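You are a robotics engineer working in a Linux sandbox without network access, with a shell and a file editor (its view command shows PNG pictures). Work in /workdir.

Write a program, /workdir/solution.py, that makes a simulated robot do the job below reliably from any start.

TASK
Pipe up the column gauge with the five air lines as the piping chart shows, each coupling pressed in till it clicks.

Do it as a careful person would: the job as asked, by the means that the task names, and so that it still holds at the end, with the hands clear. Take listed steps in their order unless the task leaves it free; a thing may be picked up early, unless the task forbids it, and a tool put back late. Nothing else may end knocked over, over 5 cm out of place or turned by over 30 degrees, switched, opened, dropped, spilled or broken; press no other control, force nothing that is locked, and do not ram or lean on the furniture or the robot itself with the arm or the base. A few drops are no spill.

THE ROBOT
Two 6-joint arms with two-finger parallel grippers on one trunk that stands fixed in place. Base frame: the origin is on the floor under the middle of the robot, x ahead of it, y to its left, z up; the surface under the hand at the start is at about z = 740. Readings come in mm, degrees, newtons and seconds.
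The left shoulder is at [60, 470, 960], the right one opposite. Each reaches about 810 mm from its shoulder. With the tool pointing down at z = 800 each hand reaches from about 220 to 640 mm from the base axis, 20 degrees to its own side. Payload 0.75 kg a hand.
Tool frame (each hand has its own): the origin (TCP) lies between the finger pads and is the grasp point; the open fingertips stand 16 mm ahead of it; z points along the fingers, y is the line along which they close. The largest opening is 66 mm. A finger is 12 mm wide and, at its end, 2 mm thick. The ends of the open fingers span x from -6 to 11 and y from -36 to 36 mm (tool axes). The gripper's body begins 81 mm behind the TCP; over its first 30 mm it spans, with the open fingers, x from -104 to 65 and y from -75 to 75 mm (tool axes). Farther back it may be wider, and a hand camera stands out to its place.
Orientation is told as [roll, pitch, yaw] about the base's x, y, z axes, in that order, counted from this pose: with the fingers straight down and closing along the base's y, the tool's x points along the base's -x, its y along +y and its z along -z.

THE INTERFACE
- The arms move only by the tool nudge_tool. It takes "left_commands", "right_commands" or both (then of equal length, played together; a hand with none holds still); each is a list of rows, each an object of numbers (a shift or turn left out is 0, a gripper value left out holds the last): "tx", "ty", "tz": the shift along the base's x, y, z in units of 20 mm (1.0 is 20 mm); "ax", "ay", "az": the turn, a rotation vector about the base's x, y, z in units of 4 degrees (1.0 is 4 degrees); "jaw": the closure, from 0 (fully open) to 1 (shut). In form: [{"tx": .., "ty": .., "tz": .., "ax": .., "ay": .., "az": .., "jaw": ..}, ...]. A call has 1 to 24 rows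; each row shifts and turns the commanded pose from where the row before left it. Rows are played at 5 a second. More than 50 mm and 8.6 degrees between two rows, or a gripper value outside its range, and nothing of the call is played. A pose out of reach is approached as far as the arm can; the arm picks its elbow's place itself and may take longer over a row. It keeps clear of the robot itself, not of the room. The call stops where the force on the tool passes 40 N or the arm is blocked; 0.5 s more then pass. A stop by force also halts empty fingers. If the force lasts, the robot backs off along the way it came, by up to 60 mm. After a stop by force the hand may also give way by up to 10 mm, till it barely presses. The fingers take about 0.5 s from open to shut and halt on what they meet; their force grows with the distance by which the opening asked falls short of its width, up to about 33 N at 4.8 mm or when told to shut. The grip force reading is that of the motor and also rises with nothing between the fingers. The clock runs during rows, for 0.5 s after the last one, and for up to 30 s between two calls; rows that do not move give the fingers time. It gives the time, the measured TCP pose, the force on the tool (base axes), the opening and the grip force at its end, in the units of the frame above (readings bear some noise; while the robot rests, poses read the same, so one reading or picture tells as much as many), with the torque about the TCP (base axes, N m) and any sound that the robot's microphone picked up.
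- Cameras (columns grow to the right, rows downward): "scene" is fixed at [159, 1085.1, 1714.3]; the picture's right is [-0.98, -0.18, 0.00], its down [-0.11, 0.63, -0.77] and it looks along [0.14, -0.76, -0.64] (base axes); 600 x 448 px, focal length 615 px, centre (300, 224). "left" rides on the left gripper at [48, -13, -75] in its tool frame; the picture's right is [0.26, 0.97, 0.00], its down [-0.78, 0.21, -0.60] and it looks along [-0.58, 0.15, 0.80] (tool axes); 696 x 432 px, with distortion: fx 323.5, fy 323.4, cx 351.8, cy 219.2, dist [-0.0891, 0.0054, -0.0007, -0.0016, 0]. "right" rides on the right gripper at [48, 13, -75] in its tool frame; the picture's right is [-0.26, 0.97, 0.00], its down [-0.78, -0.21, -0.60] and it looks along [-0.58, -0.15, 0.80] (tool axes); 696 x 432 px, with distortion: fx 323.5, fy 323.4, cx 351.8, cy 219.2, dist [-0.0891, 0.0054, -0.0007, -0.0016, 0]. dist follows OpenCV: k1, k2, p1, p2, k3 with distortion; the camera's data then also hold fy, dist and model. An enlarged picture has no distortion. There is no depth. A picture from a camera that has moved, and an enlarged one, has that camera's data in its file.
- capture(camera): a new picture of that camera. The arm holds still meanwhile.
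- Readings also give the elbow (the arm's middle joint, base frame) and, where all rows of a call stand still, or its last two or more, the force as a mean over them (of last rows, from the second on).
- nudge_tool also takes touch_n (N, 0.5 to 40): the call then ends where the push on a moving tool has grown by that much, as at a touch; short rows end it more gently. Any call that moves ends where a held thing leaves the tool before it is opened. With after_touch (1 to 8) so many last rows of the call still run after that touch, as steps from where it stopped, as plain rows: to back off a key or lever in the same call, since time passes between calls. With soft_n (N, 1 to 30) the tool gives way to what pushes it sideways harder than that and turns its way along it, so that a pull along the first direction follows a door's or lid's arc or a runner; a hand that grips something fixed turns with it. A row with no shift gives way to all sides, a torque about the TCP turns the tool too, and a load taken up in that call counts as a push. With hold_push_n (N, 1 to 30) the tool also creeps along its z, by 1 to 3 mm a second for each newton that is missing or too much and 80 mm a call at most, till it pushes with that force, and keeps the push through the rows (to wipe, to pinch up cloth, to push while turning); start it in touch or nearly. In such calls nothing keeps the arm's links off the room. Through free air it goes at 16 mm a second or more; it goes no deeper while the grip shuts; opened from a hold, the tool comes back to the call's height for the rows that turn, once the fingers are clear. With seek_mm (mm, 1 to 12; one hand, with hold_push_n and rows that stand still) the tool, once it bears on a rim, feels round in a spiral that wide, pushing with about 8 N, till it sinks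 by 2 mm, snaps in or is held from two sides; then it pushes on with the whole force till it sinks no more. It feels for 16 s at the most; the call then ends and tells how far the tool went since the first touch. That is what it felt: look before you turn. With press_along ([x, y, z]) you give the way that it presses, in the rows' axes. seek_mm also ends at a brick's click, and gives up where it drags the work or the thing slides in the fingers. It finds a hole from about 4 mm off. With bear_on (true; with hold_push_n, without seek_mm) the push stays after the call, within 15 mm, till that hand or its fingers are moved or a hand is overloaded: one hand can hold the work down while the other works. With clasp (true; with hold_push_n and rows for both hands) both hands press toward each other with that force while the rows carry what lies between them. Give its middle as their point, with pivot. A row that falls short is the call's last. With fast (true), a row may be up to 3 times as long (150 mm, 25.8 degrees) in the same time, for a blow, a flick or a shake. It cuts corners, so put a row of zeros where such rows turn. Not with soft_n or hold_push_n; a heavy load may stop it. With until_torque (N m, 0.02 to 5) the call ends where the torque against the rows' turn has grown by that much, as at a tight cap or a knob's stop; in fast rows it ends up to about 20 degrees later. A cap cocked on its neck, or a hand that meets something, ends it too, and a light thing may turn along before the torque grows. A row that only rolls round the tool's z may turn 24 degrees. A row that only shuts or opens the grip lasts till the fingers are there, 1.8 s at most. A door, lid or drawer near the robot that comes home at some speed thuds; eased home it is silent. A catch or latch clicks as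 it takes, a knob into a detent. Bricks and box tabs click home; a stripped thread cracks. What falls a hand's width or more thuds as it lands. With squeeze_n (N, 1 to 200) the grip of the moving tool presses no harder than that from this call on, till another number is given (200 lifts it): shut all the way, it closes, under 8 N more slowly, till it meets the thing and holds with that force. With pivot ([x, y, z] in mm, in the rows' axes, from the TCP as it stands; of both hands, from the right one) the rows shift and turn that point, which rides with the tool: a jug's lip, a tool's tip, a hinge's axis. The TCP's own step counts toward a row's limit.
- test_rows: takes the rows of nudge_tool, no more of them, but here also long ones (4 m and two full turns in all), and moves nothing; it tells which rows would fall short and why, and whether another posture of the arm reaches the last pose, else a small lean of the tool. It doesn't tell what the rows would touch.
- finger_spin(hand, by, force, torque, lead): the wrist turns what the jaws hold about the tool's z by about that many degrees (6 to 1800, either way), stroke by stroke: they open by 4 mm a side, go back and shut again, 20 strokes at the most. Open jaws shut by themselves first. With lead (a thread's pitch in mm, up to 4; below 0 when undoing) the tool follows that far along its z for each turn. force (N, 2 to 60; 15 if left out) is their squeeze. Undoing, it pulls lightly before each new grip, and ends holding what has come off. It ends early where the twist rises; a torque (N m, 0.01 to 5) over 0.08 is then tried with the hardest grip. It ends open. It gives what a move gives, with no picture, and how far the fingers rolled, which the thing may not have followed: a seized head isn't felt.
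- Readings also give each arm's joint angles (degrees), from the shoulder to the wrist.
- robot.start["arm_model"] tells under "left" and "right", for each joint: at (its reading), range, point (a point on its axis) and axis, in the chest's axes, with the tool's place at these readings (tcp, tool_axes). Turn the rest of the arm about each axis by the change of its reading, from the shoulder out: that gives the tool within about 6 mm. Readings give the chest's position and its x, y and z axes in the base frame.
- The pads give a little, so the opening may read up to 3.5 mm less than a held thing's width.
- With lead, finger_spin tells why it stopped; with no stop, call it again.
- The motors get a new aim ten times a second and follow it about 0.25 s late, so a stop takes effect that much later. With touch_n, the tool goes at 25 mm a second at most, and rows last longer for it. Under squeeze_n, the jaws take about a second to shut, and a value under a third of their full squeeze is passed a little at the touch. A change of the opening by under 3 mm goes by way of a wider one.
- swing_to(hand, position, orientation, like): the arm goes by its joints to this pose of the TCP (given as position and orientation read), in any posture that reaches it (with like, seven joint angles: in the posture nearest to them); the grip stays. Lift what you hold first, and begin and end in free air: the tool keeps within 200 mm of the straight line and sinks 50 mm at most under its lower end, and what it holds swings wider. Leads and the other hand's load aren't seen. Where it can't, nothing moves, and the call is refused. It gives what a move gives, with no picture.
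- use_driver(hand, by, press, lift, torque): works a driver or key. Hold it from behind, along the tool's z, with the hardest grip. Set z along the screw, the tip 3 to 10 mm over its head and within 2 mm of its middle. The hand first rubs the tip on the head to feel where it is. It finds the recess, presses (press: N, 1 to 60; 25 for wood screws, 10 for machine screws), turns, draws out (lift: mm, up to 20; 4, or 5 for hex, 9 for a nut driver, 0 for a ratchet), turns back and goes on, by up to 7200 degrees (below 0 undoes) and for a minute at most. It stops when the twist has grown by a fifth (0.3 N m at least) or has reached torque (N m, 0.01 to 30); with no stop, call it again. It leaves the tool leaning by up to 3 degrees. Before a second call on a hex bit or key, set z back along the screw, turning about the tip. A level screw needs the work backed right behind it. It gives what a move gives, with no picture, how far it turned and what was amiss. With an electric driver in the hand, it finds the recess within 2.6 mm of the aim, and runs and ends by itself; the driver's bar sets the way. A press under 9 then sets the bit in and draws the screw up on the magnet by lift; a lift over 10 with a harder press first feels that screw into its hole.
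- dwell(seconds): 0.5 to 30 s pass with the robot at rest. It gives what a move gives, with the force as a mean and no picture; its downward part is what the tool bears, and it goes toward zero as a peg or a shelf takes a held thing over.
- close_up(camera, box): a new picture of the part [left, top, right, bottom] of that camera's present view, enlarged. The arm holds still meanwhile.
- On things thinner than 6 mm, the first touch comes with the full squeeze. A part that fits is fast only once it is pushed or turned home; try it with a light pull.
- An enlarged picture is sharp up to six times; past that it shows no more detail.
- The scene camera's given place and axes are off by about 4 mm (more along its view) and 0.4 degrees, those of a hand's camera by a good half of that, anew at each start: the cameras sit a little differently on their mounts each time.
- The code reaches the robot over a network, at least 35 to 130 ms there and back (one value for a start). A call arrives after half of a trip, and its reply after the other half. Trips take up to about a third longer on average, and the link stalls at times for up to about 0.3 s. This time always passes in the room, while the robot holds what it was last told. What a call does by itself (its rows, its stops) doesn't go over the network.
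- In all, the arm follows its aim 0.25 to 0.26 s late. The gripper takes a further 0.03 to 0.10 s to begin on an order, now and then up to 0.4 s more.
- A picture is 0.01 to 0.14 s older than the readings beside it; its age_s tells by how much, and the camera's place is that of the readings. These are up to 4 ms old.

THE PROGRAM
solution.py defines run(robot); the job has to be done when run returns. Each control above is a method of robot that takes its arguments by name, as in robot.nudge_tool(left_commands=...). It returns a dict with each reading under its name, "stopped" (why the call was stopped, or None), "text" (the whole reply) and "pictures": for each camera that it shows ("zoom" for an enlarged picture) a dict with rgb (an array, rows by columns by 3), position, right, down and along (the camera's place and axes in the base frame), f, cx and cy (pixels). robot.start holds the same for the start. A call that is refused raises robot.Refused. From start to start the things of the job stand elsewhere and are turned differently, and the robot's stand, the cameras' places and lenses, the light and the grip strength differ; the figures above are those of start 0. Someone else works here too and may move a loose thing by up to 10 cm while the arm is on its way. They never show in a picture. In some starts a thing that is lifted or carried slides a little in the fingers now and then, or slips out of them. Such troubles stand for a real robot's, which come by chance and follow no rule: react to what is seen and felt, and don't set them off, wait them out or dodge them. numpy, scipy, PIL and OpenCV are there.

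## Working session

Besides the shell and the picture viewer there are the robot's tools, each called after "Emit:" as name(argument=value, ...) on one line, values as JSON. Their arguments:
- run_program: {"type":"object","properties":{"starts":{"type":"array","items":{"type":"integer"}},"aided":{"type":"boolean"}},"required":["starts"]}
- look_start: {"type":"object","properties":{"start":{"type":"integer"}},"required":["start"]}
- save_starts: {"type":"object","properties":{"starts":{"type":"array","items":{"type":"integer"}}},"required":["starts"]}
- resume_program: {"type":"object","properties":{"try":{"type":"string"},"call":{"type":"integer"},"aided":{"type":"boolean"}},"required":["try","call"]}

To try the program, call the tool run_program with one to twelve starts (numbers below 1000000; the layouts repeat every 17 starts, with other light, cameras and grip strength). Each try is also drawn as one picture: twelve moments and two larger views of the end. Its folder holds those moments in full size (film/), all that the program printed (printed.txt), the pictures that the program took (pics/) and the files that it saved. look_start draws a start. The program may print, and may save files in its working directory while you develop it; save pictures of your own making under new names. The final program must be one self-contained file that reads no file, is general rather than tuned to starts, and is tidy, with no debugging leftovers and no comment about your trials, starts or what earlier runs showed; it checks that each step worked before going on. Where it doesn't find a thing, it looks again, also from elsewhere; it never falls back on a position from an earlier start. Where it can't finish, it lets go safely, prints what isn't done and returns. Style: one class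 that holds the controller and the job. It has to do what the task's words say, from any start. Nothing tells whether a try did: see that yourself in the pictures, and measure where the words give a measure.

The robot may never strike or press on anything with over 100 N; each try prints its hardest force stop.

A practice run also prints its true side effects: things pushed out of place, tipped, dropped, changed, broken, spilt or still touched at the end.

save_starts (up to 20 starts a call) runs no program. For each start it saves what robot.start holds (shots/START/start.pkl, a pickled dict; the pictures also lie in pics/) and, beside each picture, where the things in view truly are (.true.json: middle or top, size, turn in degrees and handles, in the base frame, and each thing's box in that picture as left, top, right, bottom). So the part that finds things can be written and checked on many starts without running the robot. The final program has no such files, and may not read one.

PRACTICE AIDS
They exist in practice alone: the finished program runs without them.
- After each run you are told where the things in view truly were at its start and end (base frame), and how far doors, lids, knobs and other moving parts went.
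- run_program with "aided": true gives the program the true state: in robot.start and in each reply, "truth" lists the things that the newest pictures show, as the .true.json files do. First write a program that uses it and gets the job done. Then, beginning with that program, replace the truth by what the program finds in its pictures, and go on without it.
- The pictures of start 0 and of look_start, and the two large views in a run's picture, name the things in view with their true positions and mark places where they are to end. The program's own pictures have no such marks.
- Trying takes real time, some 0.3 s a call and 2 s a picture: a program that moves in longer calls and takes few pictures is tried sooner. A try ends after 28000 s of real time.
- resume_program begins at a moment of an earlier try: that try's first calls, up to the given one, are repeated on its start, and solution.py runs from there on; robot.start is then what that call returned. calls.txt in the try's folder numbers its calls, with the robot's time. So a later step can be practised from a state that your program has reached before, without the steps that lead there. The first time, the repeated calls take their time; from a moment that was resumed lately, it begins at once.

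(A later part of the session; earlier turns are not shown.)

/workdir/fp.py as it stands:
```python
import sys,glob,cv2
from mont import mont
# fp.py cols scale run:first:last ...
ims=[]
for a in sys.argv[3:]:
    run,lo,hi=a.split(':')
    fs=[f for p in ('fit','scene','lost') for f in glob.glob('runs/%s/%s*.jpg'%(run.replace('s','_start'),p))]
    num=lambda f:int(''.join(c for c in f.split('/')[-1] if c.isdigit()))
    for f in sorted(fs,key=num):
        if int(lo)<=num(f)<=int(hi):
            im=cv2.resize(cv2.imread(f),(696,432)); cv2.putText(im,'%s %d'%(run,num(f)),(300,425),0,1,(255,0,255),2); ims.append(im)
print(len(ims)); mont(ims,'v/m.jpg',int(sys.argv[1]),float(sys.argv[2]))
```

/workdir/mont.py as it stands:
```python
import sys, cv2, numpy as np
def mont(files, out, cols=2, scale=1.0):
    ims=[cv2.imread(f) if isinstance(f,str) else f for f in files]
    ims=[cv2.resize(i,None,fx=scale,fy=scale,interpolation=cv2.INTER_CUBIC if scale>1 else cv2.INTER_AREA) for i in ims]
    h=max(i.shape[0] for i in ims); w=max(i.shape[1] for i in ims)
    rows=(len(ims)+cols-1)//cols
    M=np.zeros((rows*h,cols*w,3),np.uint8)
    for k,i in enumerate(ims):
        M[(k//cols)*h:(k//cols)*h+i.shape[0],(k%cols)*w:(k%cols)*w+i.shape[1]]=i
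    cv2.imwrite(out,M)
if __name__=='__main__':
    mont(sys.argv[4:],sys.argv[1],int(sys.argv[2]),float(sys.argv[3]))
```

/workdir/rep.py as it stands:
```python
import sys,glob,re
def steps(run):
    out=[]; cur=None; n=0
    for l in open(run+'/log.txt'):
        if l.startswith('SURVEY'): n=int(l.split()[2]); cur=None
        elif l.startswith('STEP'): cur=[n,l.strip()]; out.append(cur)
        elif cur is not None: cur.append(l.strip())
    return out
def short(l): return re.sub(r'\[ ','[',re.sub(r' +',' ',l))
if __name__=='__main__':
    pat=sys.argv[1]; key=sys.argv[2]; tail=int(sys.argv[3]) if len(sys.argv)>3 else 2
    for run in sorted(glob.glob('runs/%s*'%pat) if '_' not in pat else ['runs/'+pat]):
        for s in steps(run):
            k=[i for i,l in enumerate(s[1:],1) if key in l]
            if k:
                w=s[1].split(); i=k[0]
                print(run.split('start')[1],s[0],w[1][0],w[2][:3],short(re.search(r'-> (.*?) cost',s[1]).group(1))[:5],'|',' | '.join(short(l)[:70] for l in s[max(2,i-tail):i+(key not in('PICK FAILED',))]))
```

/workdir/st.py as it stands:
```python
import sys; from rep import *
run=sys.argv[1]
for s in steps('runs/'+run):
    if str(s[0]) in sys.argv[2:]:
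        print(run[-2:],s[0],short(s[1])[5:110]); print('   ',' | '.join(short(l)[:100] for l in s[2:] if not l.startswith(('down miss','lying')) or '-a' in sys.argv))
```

```bash
cd /workdir && for s in 1 2 3 11 12; do echo == $s; grep -E "^(STEP|SURVEY|  P)" runs/020_start$s/log.txt | sed -e 's/  */ /g' | cut -c1-330 | awk '/^SURVEY/{printf "%s ", $3; last=$0; next} {print}' | cut -c1-150; done
```

```text
== 1
28 STEP left black [341.3 169.6] -> A cost 1.2 rank 12.3 lean 33 skew 0 az 15.0 ahead 130 drag None
86 STEP right yellow [ 403.6 -251.4] -> RING cost 11.1 rank 17.9 lean 33 skew 0 az -5.0 ahead 130 drag [ 376.2 -291.8]
171 STEP left blue [295.5 190.6] -> B cost 21.0 rank 10.0 lean 33 skew 0 az 10.0 ahead 130 drag [375.9 468.2]
228 STEP left blue [320.7 224.9] -> AIR cost 38.5 rank 0 lean 33 skew 0 az 5.0 ahead 130 drag None
284 STEP left yellow [455.8 203.7] -> 1 cost 0.1 rank 54 lean 33 skew 0 az 0.0 ahead 130 drag None
339 STEP left red [459.5 429.4] -> 2 cost 45.0 rank 34.3 lean 33 skew 0 az 0.0 ahead 130 drag None
397 STEP left green [410.2 -80.7] -> 3 cost 70.2 rank 11.8 lean 33 skew 0 az 0.0 ahead 130 drag None
455 STEP left black [364.6 479.2] -> (array([375.8, 548.2]), 136) cost 53.1 rank 0.0 lean 18 skew 0
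487 STEP left black [372.9 559.1] -> (array([340.9, 508.2]), 149) cost 53.3 rank 0.0 lean 18 skew 0
521 STEP left black [346. 515.5] -> BLOW cost 2.2 rank 0 lean 33 skew 0 az -30.0 ahead 130 drag None
 PICK FAILED
544 STEP left black [362. 351.9] -> BLOW cost 2.2 rank 0 lean 33 skew 0 az -30.0 ahead 130 drag None
 PICK FAILED
569 STEP left black [364.1 346.9] -> BLOW cost 37.2 rank 0 lean 33 skew 0 az -30.0 ahead 130 drag None
629 STEP left green [276.6 341.4] -> (array([ 306.2, -131.9]), -108) cost 61.6 rank 0.0 lean 33 skew 0
662 STEP right green [ 316.8 -123.8] -> WIDTH cost 0.8 rank 18 lean 33 skew 0 az -10.0 ahead 130 drag None
744 754 764 774 784 794 804 816 
== 2
25 STEP right green [ 351.3 -275. ] -> WIDTH cost 24.1 rank 20.6 lean 33 skew 0 az -30.4 ahead 130 drag [ 311.6 -509.1]
103 STEP left yellow [399.8 270.3] -> 1 cost 0.0 rank 26.3 lean 33 skew 0 az -0.4 ahead 130 drag None
209 STEP left black [377.9 253.7] -> A cost 44.0 rank 10.0 lean 33 skew 0 az 4.6 ahead 130 drag [353.1 410.6]
262 STEP right green [331.1 -49.3] -> 3 cost 0.0 rank 36 lean 33 skew 0 az -0.4 ahead 130 drag None
346 STEP right yellow [ 312.4 -273.1] -> RING cost 40.4 rank 36 lean 33 skew 0 az -5.4 ahead 130 drag None
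426 STEP left red [339.2 385.3] -> 2 cost 45.3 rank 34.2 lean 33 skew 0 az -0.4 ahead 130 drag None
484 STEP right blue [401.6 -81. ] -> (array([316.1, 130.9]), 95) cost 52.9 rank 0.0 lean 33 skew 0
516 STEP right blue [ 350.2 -230.8] -> AIR cost 44.2 rank 23.9 lean 33 skew 0 az 29.6 ahead 130 drag None
577 STEP left blue [315.1 69.9] -> B cost 39.3 rank 0 lean 33 skew 0 az -0.4 ahead 130 drag None
713 STEP left black [383.6 159.8] -> (array([282.3, 291.1]), 178) cost 55.7 rank 0.0 lean 18 skew 0
746 STEP left black [296.5 295.3] -> BLOW cost 8.6 rank 0 lean 33 skew -6 az 34.6 ahead 130 drag None
817 827 837 847 857 867 877 889 
== 3
25 STEP left black [374.9 64.6] -> A cost 0.8 rank 10.0 lean 33 skew 0 az 9.5 ahead 130 drag None
106 STEP right red [ 389.8 -232.2] -> BORE cost 18.6 rank 15.2 lean 33 skew 0 az -15.5 ahead 130 drag [ 375.3 -446.7]
192 STEP right red [ 366.3 -121.9] -> 2 cost 0.3 rank 18 lean 33 skew 0 az -0.5 ahead 130 drag None
252 STEP right green [ 428.5 -317.9] -> WIDTH cost 22.8 rank 20.6 lean 33 skew 0 az -30.5 ahead 130 drag [ 444.3 -567.4]
305 STEP right green [ 444. -110.] -> 3 cost 0.5 rank 18 lean 33 skew 0 az -5.5 ahead 130 drag None
388 STEP right yellow [ 496.5 -442.2] -> RING cost 50.6 rank 17.9 lean 33 skew 0 az -20.5 ahead 130 drag [ 340. -486.4]
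 PICK FAILED
417 STEP left black [463.1 370.8] -> (array([417.3, 352.9]), 136) cost 51.8 rank 0.0 lean 18 skew 0
453 STEP left black [419.7 349.4] -> (array([382. , 313.2]), 148) cost 52.2 rank 0.0 lean 18 skew 0
486 STEP left black [389.8 316. ] -> BLOW cost 1.2 rank 0 lean 33 skew 0 az 14.5 ahead 130 drag None
542 STEP right blue [481.3 -74. ] -> (array([ 448.1, -127.4]), 75) cost 83.5 rank 0.0 lean 0 skew 0
 PICK FAILED
574 STEP right blue [484.3 -79. ] -> (array([ 448.1, -127.4]), 75) cost 83.7 rank 0.0 lean 0 skew 0
610 STEP right yellow [ 494.5 -433.8] -> RING cost 48.3 rank 17.9 lean 33 skew 0 az -20.5 ahead 130 drag [ 340. -486.4]
689 STEP right yellow [491.8 -38.2] -> 1 cost 0.0 rank 0 lean 33 skew 0 az -0.5 ahead 130 drag None
745 STEP right blue [ 441.3 -127.2] -> (array([413.5, -87.1]), 82) cost 83.1 rank 0.0 lean 0 skew 0
780 STEP right blue [415.4 -89.1] -> (array([ 448.1, -127.4]), 76) cost 83.1 rank 0.0 lean 0 skew 0
815 STEP right blue [ 368. -483.3] -> AIR cost 49.4 rank 20.1 lean 33 skew 0 az 14.5 ahead 130 drag None
 PICK FAILED
842 STEP right blue [ 448.4 -123.9] -> (array([413.5, -87.1]), 83) cost 80.0 rank 0.0 lean 0 skew 0
873 STEP right blue [417.4 -81.5] -> (array([ 448.1, -127.4]), 77) cost 82.2 rank 0.0 lean 0 skew 0
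905 STEP right blue [ 448.1 -120.9] -> (array([413.5, -87.1]), 84) cost 82.2 rank 0.0 lean 0 skew 0
936 STEP right blue [415.6 -92.5] -> (array([ 448.1, -127.4]), 78) cost 83.0 rank 0.0 lean 0 skew 0
971 
== 11
27 STEP left black [410.2 81. ] -> A cost 0.4 rank 10.0 lean 33 skew 0 az 5.9 ahead 130 drag None
110 STEP right yellow [ 450.4 -288.8] -> RING cost 47.8 rank 17.9 lean 33 skew 0 az -9.1 ahead 130 drag [ 298. -443.6]
 PLUG FAILED 12.4
178 STEP right green [ 359.4 -259. ] -> WIDTH cost 64.4 rank 20.6 lean 33 skew 0 az -29.1 ahead 130 drag [ 370. -562.5]
232 STEP right green [ 397.1 -127. ] -> 3 cost 40.0 rank 36 lean 33 skew 0 az 0.9 ahead 130 drag None
315 STEP left red [343.5 164.3] -> 2 cost 45.0 rank 52.8 lean 33 skew 0 az -24.1 ahead 130 drag None
379 STEP right red [ 312.2 -235.4] -> BORE cost 40.6 rank 0 lean 33 skew 0 az -4.1 ahead 130 drag None
 PLUG FAILED 13.1
424 STEP right red [ 295.5 -271.4] -> BORE cost 56.5 rank 0 lean 33 skew 0 az -19.1 ahead 130 drag None
573 STEP right yellow [ 356.6 -310.9] -> (array([ 401.1, -322. ]), -88) cost 50.6 rank 0.0 lean 18 skew 0
606 STEP right yellow [389.5 36. ] -> 1 cost 40.0 rank 25.2 lean 33 skew 0 az 0.9 ahead 130 drag None
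694 STEP right yellow [ 357.7 -339. ] -> RING cost 56.9 rank 0 lean 33 skew 0 az -24.1 ahead 130 drag None
766 STEP right blue [427.3 -81.7] -> (array([361.6, -42.5]), 102) cost 54.5 rank 0.0 lean 18 skew 0
797 STEP left black [427.3 413.6] -> (array([354.5, 397.4]), 137) cost 64.1 rank 0.0 lean 18 skew -12
829 STEP left black [346.1 397.4] -> BLOW cost 13.1 rank 0 lean 33 skew -12 az 15.9 ahead 130 drag None
887 STEP right blue [350.4 -49. ] -> (array([324. , 116.9]), 109) cost 53.1 rank 0.0 lean 33 skew 0
923 STEP left blue [320.1 116.4] -> B cost 53.6 rank 10.0 lean 33 skew 0 az 0.9 ahead 130 drag [287.1 236.3]
1005 1015 1025 1035 1045 1055 1065 1077 
== 12
33 STEP left black [285.9 69.6] -> A cost 0.6 rank 10.0 lean 33 skew 0 az 4.9 ahead 130 drag None
 PICK FAILED
62 STEP left yellow [470.2 262.4] -> 1 cost 0.0 rank 29.5 lean 33 skew 0 az -0.1 ahead 130 drag None
141 STEP left black [281.4 402. ] -> A cost 41.1 rank 10.0 lean 33 skew 0 az 4.9 ahead 130 drag [397.3 486. ]
193 STEP left black [335.9 249.5] -> BLOW cost 25.8 rank 0 lean 33 skew 0 az 24.9 ahead 130 drag None
245 STEP right yellow [ 434.2 -298.5] -> RING cost 40.6 rank 54 lean 33 skew 0 az -5.1 ahead 130 drag None
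 PLUG FAILED 12.6
288 STEP right yellow [ 414.9 -358.5] -> RING cost 53.6 rank 54 lean 33 skew 0 az -20.1 ahead 130 drag None
368 STEP right green [ 350.2 -250.2] -> WIDTH cost 59.2 rank 60.6 lean 33 skew 0 az -20.1 ahead 130 drag [ 291.1 -473.8]
424 STEP right green [401.5 -5.4] -> 3 cost 38.7 rank 18 lean 33 skew 0 az -0.1 ahead 130 drag None
510 STEP left red [357.4 120.4] -> (array([361.8, 46.1]), 127) cost 79.4 rank 0.0 lean 0 skew 0
541 STEP right red [362.8 46.8] -> (array([396.7, 6. ]), 105) cost 74.6 rank 0.0 lean 18 skew 0
573 STEP right blue [441.1 -4.8] -> (array([326.8, 126.1]), 98) cost 52.5 rank 0.0 lean 33 skew 0
604 STEP left blue [318.3 116.9] -> B cost 19.2 rank 10.0 lean 33 skew 0 az 4.9 ahead 130 drag [292.1 366.2]
688 STEP left blue [337. 95.3] -> AIR cost 80.0 rank 0 lean 33 skew 0 az -0.1 ahead 130 drag None
 PICK FAILED
715 STEP left blue [338.3 97.3] -> AIR cost 35.0 rank 0 lean 33 skew 0 az -0.1 ahead 130 drag None
795 STEP left red [387.6 210.1] -> (array([326.8, 86.1]), -173) cost 54.1 rank 0.0 lean 18 skew 0
828 STEP left red [332.6 88.3] -> (array([326.7, 6.1]), -147) cost 69.5 rank 0.0 lean 0 skew 0
860 STEP left red [339.2 12.3] -> (array([326.7, -33.9]), -137) cost 52.8 rank 0.0 lean 33 skew 0
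892 STEP right red [339.9 -25.6] -> (array([ 361.5, -153.9]), -125) cost 69.1 rank 0.0 lean 0 skew 0
924 STEP right red [ 385. -135.1] -> (array([ 396.5, -194. ]), -109) cost 78.7 rank 0.0 lean 0 skew 0
957 STEP right red [ 399.3 -163.2] -> (array([ 396.4, -234. ]), -107) cost 78.9 rank 0.0 lean 0 skew 0
989 STEP right red [ 401.4 -197.8] -> (array([ 361.5, -153.9]), -126) cost 78.8 rank 0.0 lean 0 skew 0
1023 
```

```bash
cd /workdir && ls runs/020_start1/map* | tr '\n' ' '; python3 mont.py v/m.jpg 1 1.0 runs/020_start1/map{028,086,171,228,284,339}.jpg; python3 mont.py v/m2.jpg 1 1.0 runs/020_start1/map{397,455,487,521,629,744}.jpg
```

```text
runs/020_start1/map028.jpg runs/020_start1/map086.jpg runs/020_start1/map171.jpg runs/020_start1/map228.jpg runs/020_start1/map284.jpg runs/020_start1/map339.jpg runs/020_start1/map397.jpg runs/020_start1/map455.jpg runs/020_start1/map487.jpg runs/020_start1/map521.jpg runs/020_start1/map544.jpg runs/020_start1/map569.jpg runs/020_start1/map629.jpg runs/020_start1/map662.jpg runs/020_start1/map744.jpg runs/020_start1/map754.jpg runs/020_start1/map764.jpg runs/020_start1/map774.jpg runs/020_start1/map784.jpg runs/020_start1/map794.jpg runs/020_start1/map804.jpg runs/020_start1/map816.jpg 
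```

View /workdir/v/m.jpg

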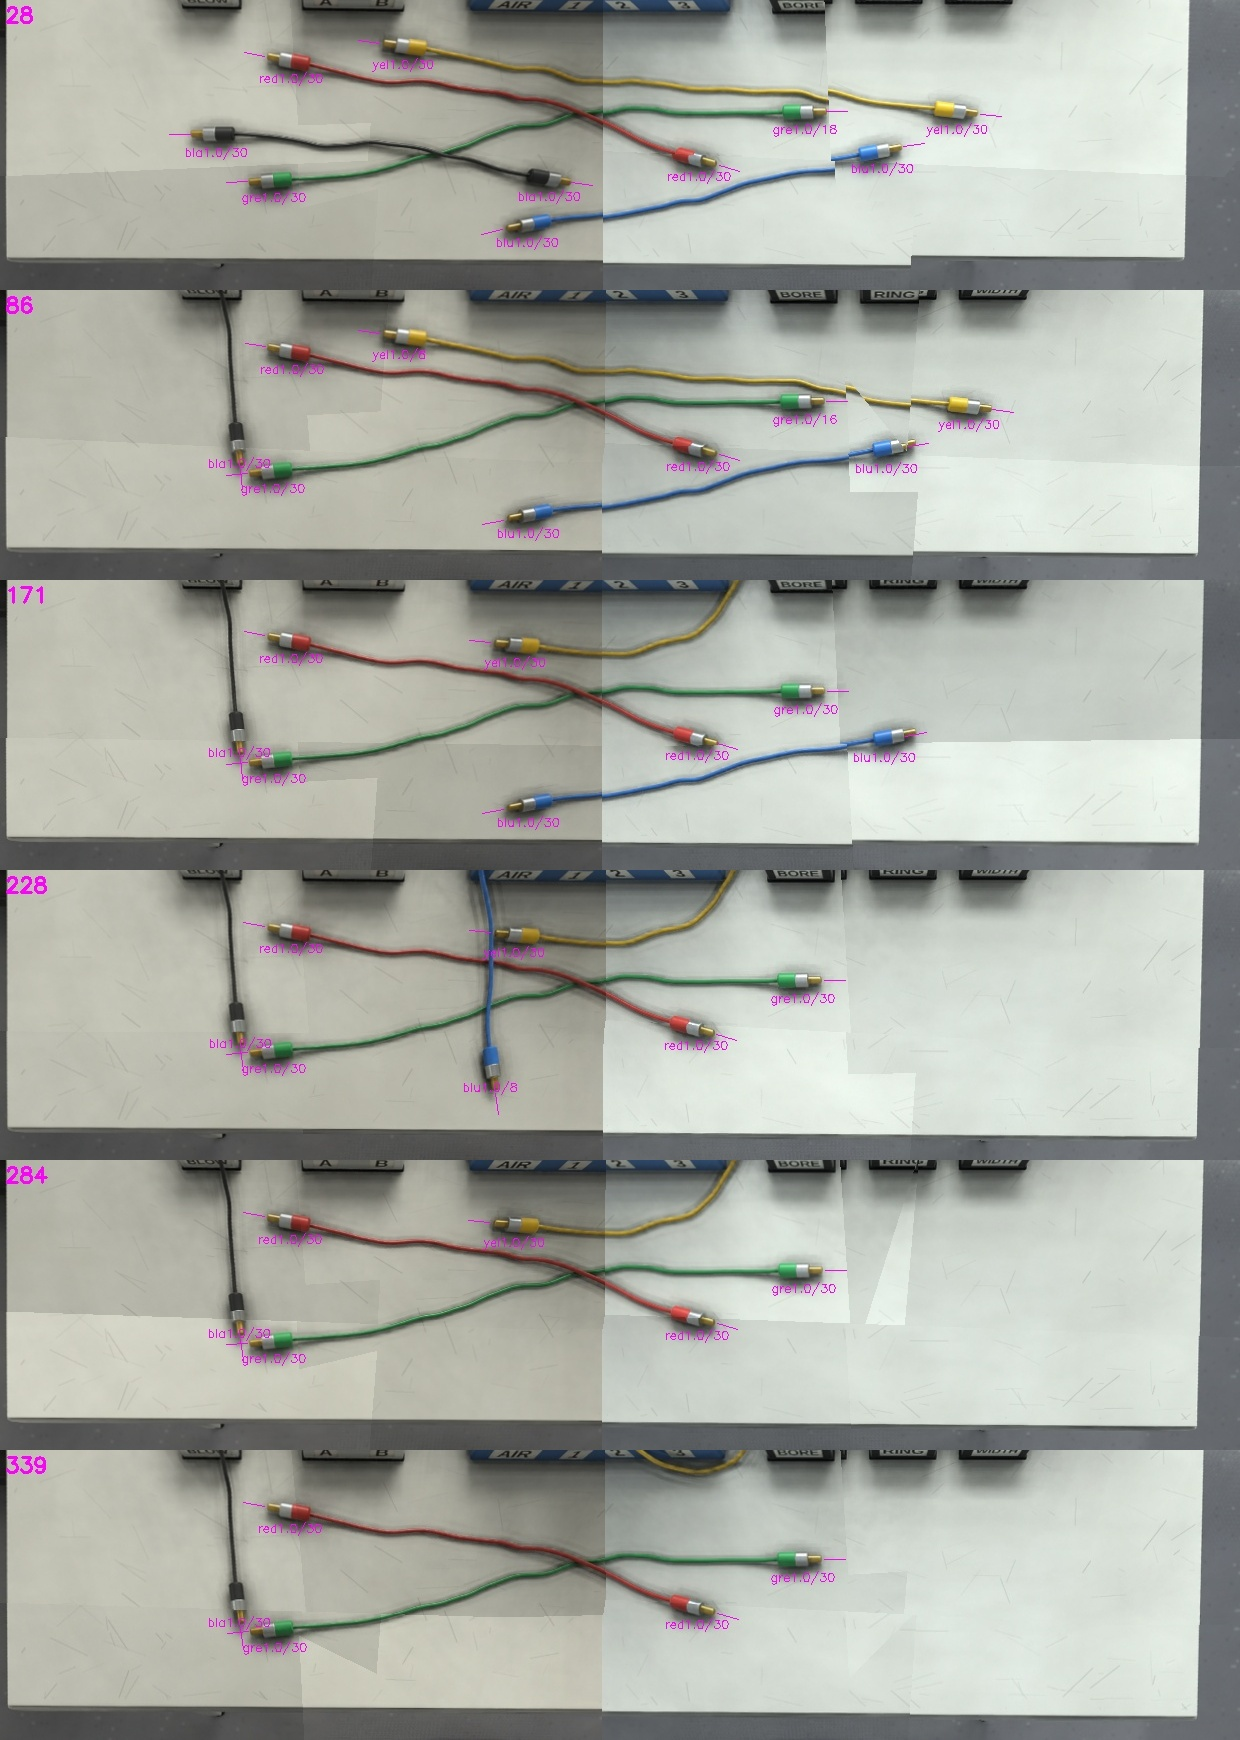

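View /workdir/v/m2.jpg

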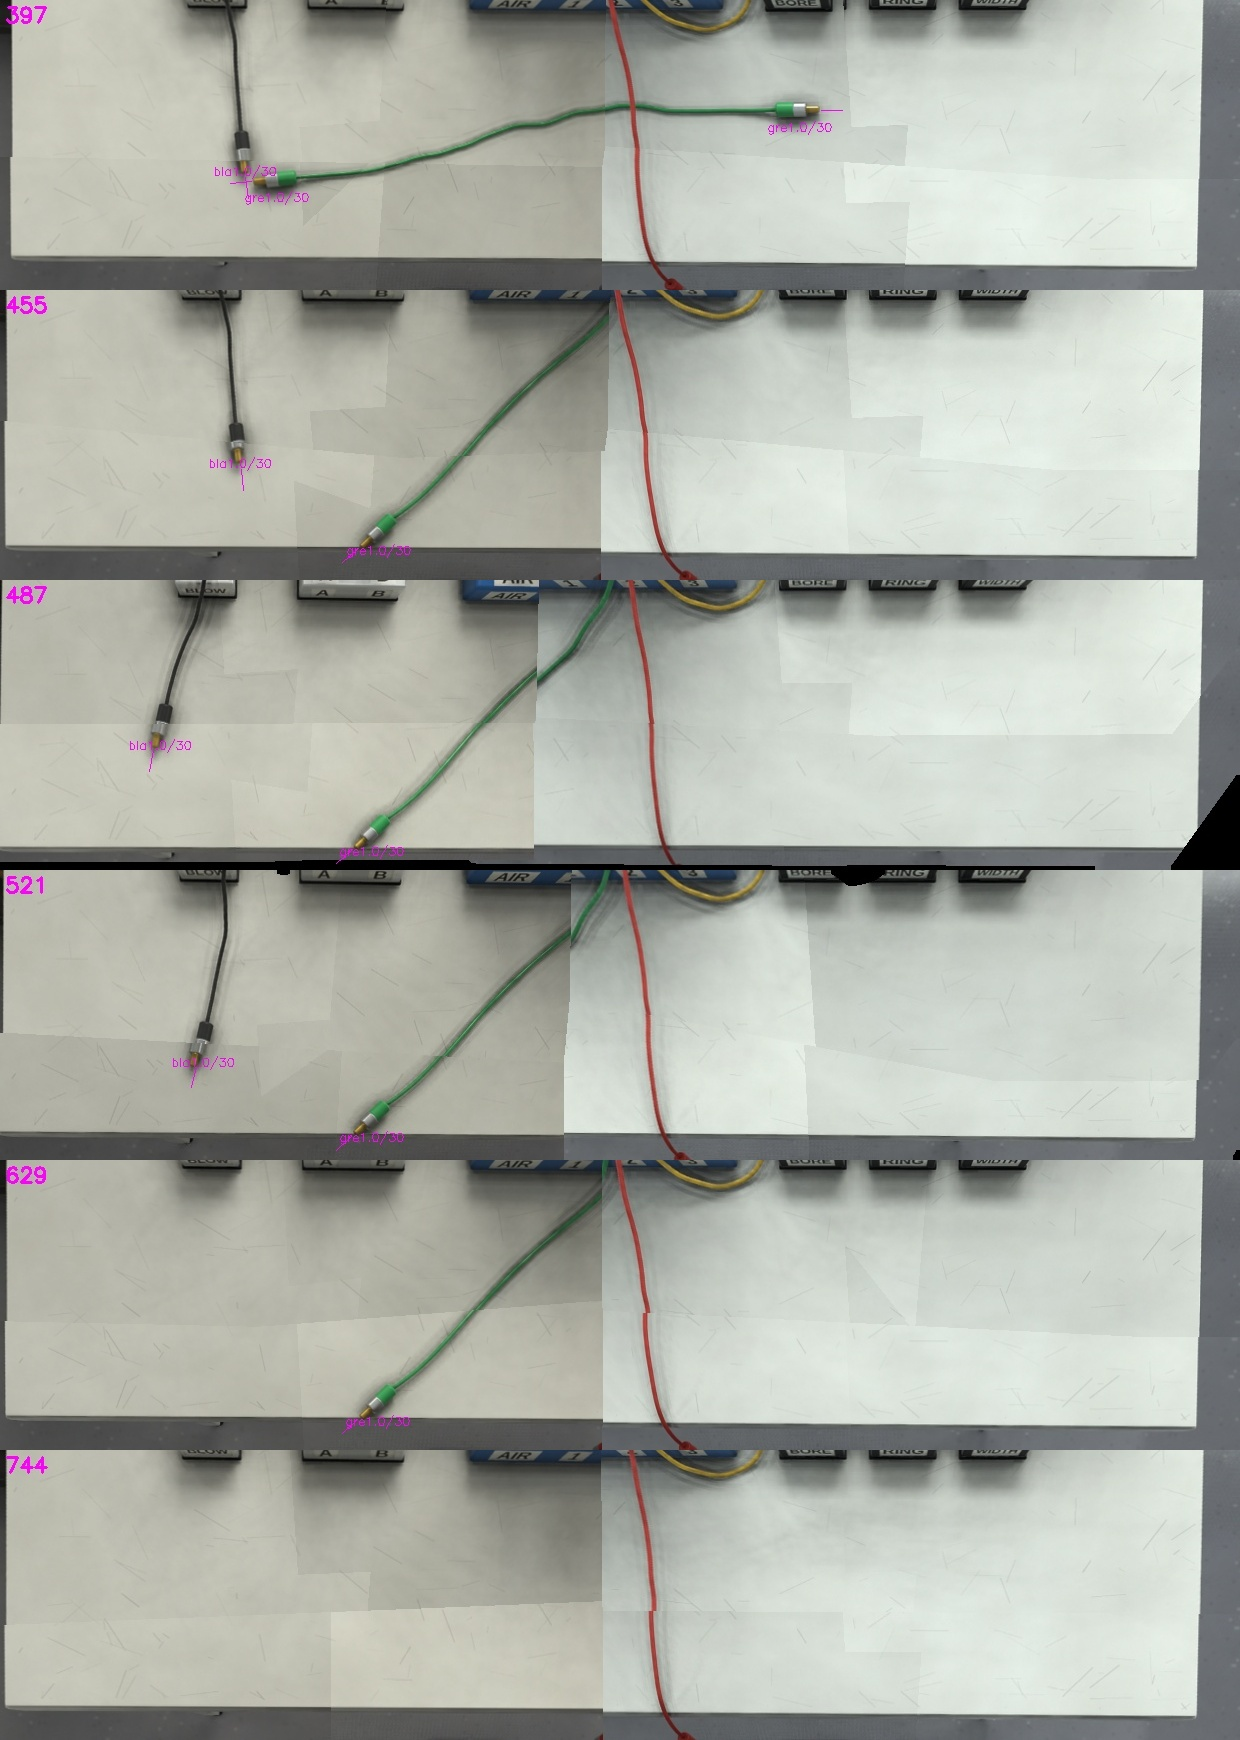

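```bash
cd /workdir && python3 mont.py v/m.jpg 2 0.8 runs/020_start3/map{025,542,610,745,780,815,842,971}.jpg runs/020_start2/map{025,103,209,346,426,484,516,577}.jpg; python3 mont.py v/m2.jpg 2 0.8 runs/020_start11/map{027,178,315,379,573,766,923,1005}.jpg runs/020_start12/map{033,368,424,510,541,573,795,828,892,924}.jpg; python3 st.py 020_start2 577; python3 st.py 020_start11 424
```

```text
t2 577 left blue [315.1 69.9] -> B cost 39.3 rank 0 lean 33 skew 0 az -0.4 ahead 130 drag None
    fit 0.80 [0.2 0.8 0.4] 0.8 | fit 0.89 [0.4 3.2 1.2] -0.1 | touch [-2.2 1.7 -2.7] True [-1.7, 0.5, 0.9] | width 12.6 | held 0.77 [7.1 -0.6 13.6] [-0. 56.3 0. ] | nut 0.75 [1.4 0.5 -2.6] [-1.3 1.7 -1.2] | port off [-10.7 6.2 -8.8] [2.1 1.7 -1.2] | drift 0.87 [-0.1 0.1 0.4] [0. 0.3 -0. ] | nut 0.59 [-1.7 -1.7 1.2] [-1.5 1.3 -0.4] | in [-0.6 -0.4 2.4] [-0.1 0.1 0.8] | in [-0.9 -0.3 -0.6] [-0.6 0.1 0.9] | in [-0.9 0.3 -2.3] [-1. 0.3 1.5] | in [-0.9 0.6 -3.6] [-2.3 1.2 2.9] | in [-0.5 0.6 -4.6] [-4.2 1.9 5.1] | in [-0.8 0.4 -6.5] [-2.5 1.4 4. ] | pr [0.1 0. -0.6] [0.6 0.4 6.6] | pr [0. 0.2 -1.6] [2.1 -1.2 8.9] | pr [-0.3 0.1 -2.2] [4.7 -2.7 10.3] | pr [0.1 0. -3.2] [-2.5 1.3 14.2] | press False 4 [0.1 0. -3.2] [-2.5 1.3 14.2] | held 0.57 [5.9 0.1 16.5] [-0.1 57.9 0. ] | socket [1.5 1. -10. ] | top [2.4 -0.4 -3.6] [-0.7 1.7 8. ] | pr [0.8 0. -0.7] [0.4 0.2 10.8] | pr [0.5 -0.5 -1.6] [1.8 -0.3 12.9] | pr [0.5 -0.8 -1.7] [2.3 -1.1 15.3] | pr [0.6 -0.8 -1.8] [1.8 -0.5 17. ] | pr [1. -1.3 -2. ] [1.2 0. 19.4] | pr [1.9 -1.4 -2.4] [1. -0.4 22.8] | pr [2.1 -1.4 -2.5] [0.7 0.1 25.6] | press False 7 [2.1 -1.4 -2.5] [0.7 0.1 25.6] | top [1.9 -1.8 -2.2] [-1. 0.8 7.7] | pr [0.4 0.3 -0.3] [-0.4 0.5 11.5] | pr [0.8 1.1 -2. ] [1.6 -0.5 12.2] | pr [0.9 1.3 -2.3] [1.4 -0. 15.4] | pr [0.9 1.4 -2.4] [1.3 -0.4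 17.8] | pr [0.6 1.8 -3.3] [1.8 -0.3 19.8] | pr [1. 0.1 -3.4] [2.6 -2.3 22.2] | pr [1.1 -0.1 -3.5] [1.8 -0.7 24. ] | pr [1.5 -0.4 -3.7] [1.3 -0.5 26.3] | pr [2. -0.6 -3.9] [2. -0.4 28.9] | press False 9 [2. -0.6 -3.9] [2. -0.4 28.9] | top [2.1 0.8 -1.5] [-0.4 1.3 8.3] | pr [-0.2 -0.4 -1.4] [1.2 -0.3 8.9] | pr [-0.1 -0.5 -1.8] [0.9 0.5 12.1] | pr [0.3 0.1 -2.7] [1.5 -0.7 15.3] | pr [0. -0.7 -3.4] [3. -1.2 15.5] | pr [0.2 -1.1 -3.6] [2.2 -0.7 18. ] | pr [0.4 -1.3 -3.7] [1.6 0.2 19.4] | pr [1.3 -1.6 -3.9] [1.3 -0.7 22. ] | pr [1.8 -1.8 -4.2] [1.8 -0.6 23.3] | pr [1.7 -1.5 -4.5] [1.6 -0.2 26.1] | pr [1.8 -2. -4.7] [1.4 0. 28.2] | pr [2.2 -2.3 -5. ] [0.6 0.3 30.7] | pr [2.3 -2.5 -5.2] [0.9 0.4 33.9] | press False 12 [2.3 -2.5 -5.2] [0.9 0.4 33.9]
11 424 right red [295.5 -271.4] -> BORE cost 56.5 rank 0 lean 33 skew 0 az -19.1 ahead 130 drag None
    fit 0.97 [-0.8 -0.2 1.4] 1.9 | fit 0.86 [-2. 2.3 -0.3] 0.1 | touch [-0.9 -0.7 -2.6] False [-0.4, -0.4, 4.6] | width 12.8 | held 0.75 [7.4 -2.2 13.3] [0.2 59.1 -0.1] | nut 0.56 [1.2 0.7 3.9] [0.2 0.9 3.5] | port off [-0.1 5.4 -0.5] [1.7 -1.2 4.5] | drift 0.80 [0.1 0. -0. ] [-0.1 0.7 0. ] | nut 0.57 [-1.9 0.8 -0.5] [0.8 5.1 10.1] | in [0.9 0.4 4.7] [0.7 0.8 -0.1] | in [1.1 0.5 4.7] [2.3 1.9 -0.2] | in [0.4 0.8 3.5] [3.2 2.4 -0.2] | in [0.6 0.8 3.1] [2.4 1.7 1.3] | in [0.8 0.5 2.8] [2.9 2.3 2.6] | in [1.8 -0.8 2.8] [1.6 0.5 4.6] | in [1.2 0.1 -0.5] [2.6 1.6 3.8] | in [1.6 0.5 -0.7] [2.1 1.5 4.8] | in [2.2 1.7 -0.7] [1.7 1.3 7.1] | seek False [-2.1 -1.1 -10.4] [0.3 -0.1 1. ] | pr [0.6 0.1 -0.4] [0.6 0.8 2.5] | pr [0.7 0. -0.4] [0.3 -1. 4.2] | pr [1. -0.1 -0.6] [1.4 -0.1 6.6] | pr [1.6 -0.5 -1.1] [2.2 -0.8 8. ] | pr [1.9 -0.7 -3.3] [1.7 -1.1 9. ] | pr [2. -0.7 -3.7] [-0.3 -0.6 11.9] | pr [2.1 -0.6 -3.9] [-0.2 0. 15.3] | press False 7 [2.1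 -0.6 -3.9] [-0.2 0. 15.3] | held 0.70 [-0.3 -1.8 7. ] [0.8 66.8 -0.6] | socket [-2.3 0.6 -3.7] | top [1.4 0.5 4.5] [-1.7 -1.9 6.7] | pr [0.2 -0.2 -1.9] [0.5 0.3 8.4] | pr [-0.3 -1. -3.8] [-0.2 -0.4 11.4] | pr [-0.3 -0.8 -4.5] [0.2 -0.3 14.3] | pr [-0.5 -0.8 -4.8] [-0.4 -1.3 18.1] | pr [-0.9 -1. -5.2] [0.8 0.7 21.3] | pr [-0.9 -0.5 -5.5] [0.5 0.2 25.1] | press False 6 [-0.9 -0.5 -5.5] [0.5 0.2 25.1] | top [1.3 0.3 -2. ] [0.7 -0.2 4.9] | pr [0.9 -0.4 -1.1] [-0.2 -1.6 9.1] | pr [1.7 -1.4 -2.4] [1.8 -0.3 11.4] | pr [2. -1.2 -2.6] [1.7 -0. 14.1] | pr [3. -1.2 -3.4] [0.1 -0.8 16.6] | pr [3. -1.3 -3.4] [-0.7 -1.9 18.6] | pr [3.4 -1.3 -3.8] [-1. -1.1 23.1] | pr [3.4 -1.4 -3.8] [-1.9 -2.6 26.4] | pr [3.5 -1.4 -4. ] [-0.6 -0.1 29.6] | press False 8 [3.5 -1.4 -4. ] [-0.6 -0.1 29.6] | REACH call 530 right hand out of reach, approached as far as the arm can: row 1 (row 1: the arm can' | top [3. -0.3 -2.6] [-1. -2.2 6.5] | pr [0.7 -0.6 -1.2] [2. 0. 8.1] | pr [0.8 -0.6 -1.4] [1.6 0.1 11.9] | pr [0.9 -1. -2.9] [1.9 0.2 14.6] | pr [2.1 -0.6 -3.1] [0.5 0.7 18.3] | pr [2.1 -0.5 -3.1] [-0.2 -0.5 21. ] | pr [2.1 -0.6 -3.2] [-0.9 -1.5 24.4] | pr [2.2 -0.6 -3.2] [-1.3 -1.9 28.6] | pr [2.1 -1. -3.5] [0.4 -1.1 31.2] | pr [1.7 -1.8 -4.6] [2.1 0.5 33.6] | press False 9 [1.7 -1.8 -4.6] [2.1 0.5 33.6]
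```

View /workdir/v/m.jpg

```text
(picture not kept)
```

View /workdir/v/m2.jpg

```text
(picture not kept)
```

```bash
cd /workdir && python3 fp.py 3 0.8 020s2:598:640 020s11:445:490 020s11:395:424 020s11:140:178 020s12:265:288; python3 rep.py 020 "PLUG FAILED" 3; python3 rep.py 020 "PICK FAILED" 2
```

```text
16
11 110 r yel RING | held 0.31 [10.6 -1.3 23.7] [0.6 48.4 -0.3] | socket [14.8 -3.7 -24.9] | held 0.41 [0.7 -0.9 4.6] [1.2 36.4 -0.4] | PLUG FAILED 12.4
11 379 r red BORE | nut 0.34 [-17. 2. 6.2] [2.9 5.2 -6.9] | nut 0.51 [-0.9 0.7 3.1] [0.1 0.8 2.1] | nut 0.31 [-11.1 1.6 4.4] [-0.4 2.4 -0.3] | PLUG FAILED 13.1
12 245 r yel RING | nut 0.31 [6.8 -1.5 -13.7] [1.8 5.7 3.9] | nut 0.47 [-5. 1. -4.3] [7.3 11.8 2.1] | nut 0.33 [2.2 0.2 -7.5] [4. -1.2 -3.3] | PLUG FAILED 12.6
9 426 r gre 3 | touch [2.2 2. -2.2] False [-0.5, -1.1, 2.5] | width 12.9 | held 0.44 [8.9 3. 8.4] [-2.3 50.1 1.1] | PLUG FAILED 12.9
9 638 r gre 3 | held 0.22 [12.8 -4. 13.8] [0.3 51.6 -0.2] | socket [-20.9 3. -31.8] | held 0.27 [4.5 1.5 17.5] [-0.3 61.9 0.1] | PLUG FAILED 11.1
1 521 l bla BLOW | down miss [1.4 -1.5 1.1] 0 | fit 0.43 [-0.2 -9.3 5.2] 1.1
1 544 l bla BLOW | down miss [1.2 -1.1 1.1] 1 | fit 0.26 [-7.6 -3.6 2.9] 0.8
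12 33 l bla A | width 12.7 | then 0.0
12 688 l blu AIR | STOP call 702 stopped in row 8 (left hand): the held thing left the to | then 0.0
3 388 r yel RING | width 12.9 | then 0.3
3 542 r blu (arra | touch [2. 2.6 10.9] True [0.2, 0.8, 1.9] | touch [1.2 2.5 10.7] True [-2.8, -2.7, -1.1]
3 815 r blu AIR | STOP call 829 stopped in row 8 (right hand): the held thing left the t | then 0.0
6 466 r gre 3 | width 0.2 | then 0.2
9 578 r gre 3 | width 0.1 | then 0.1
```

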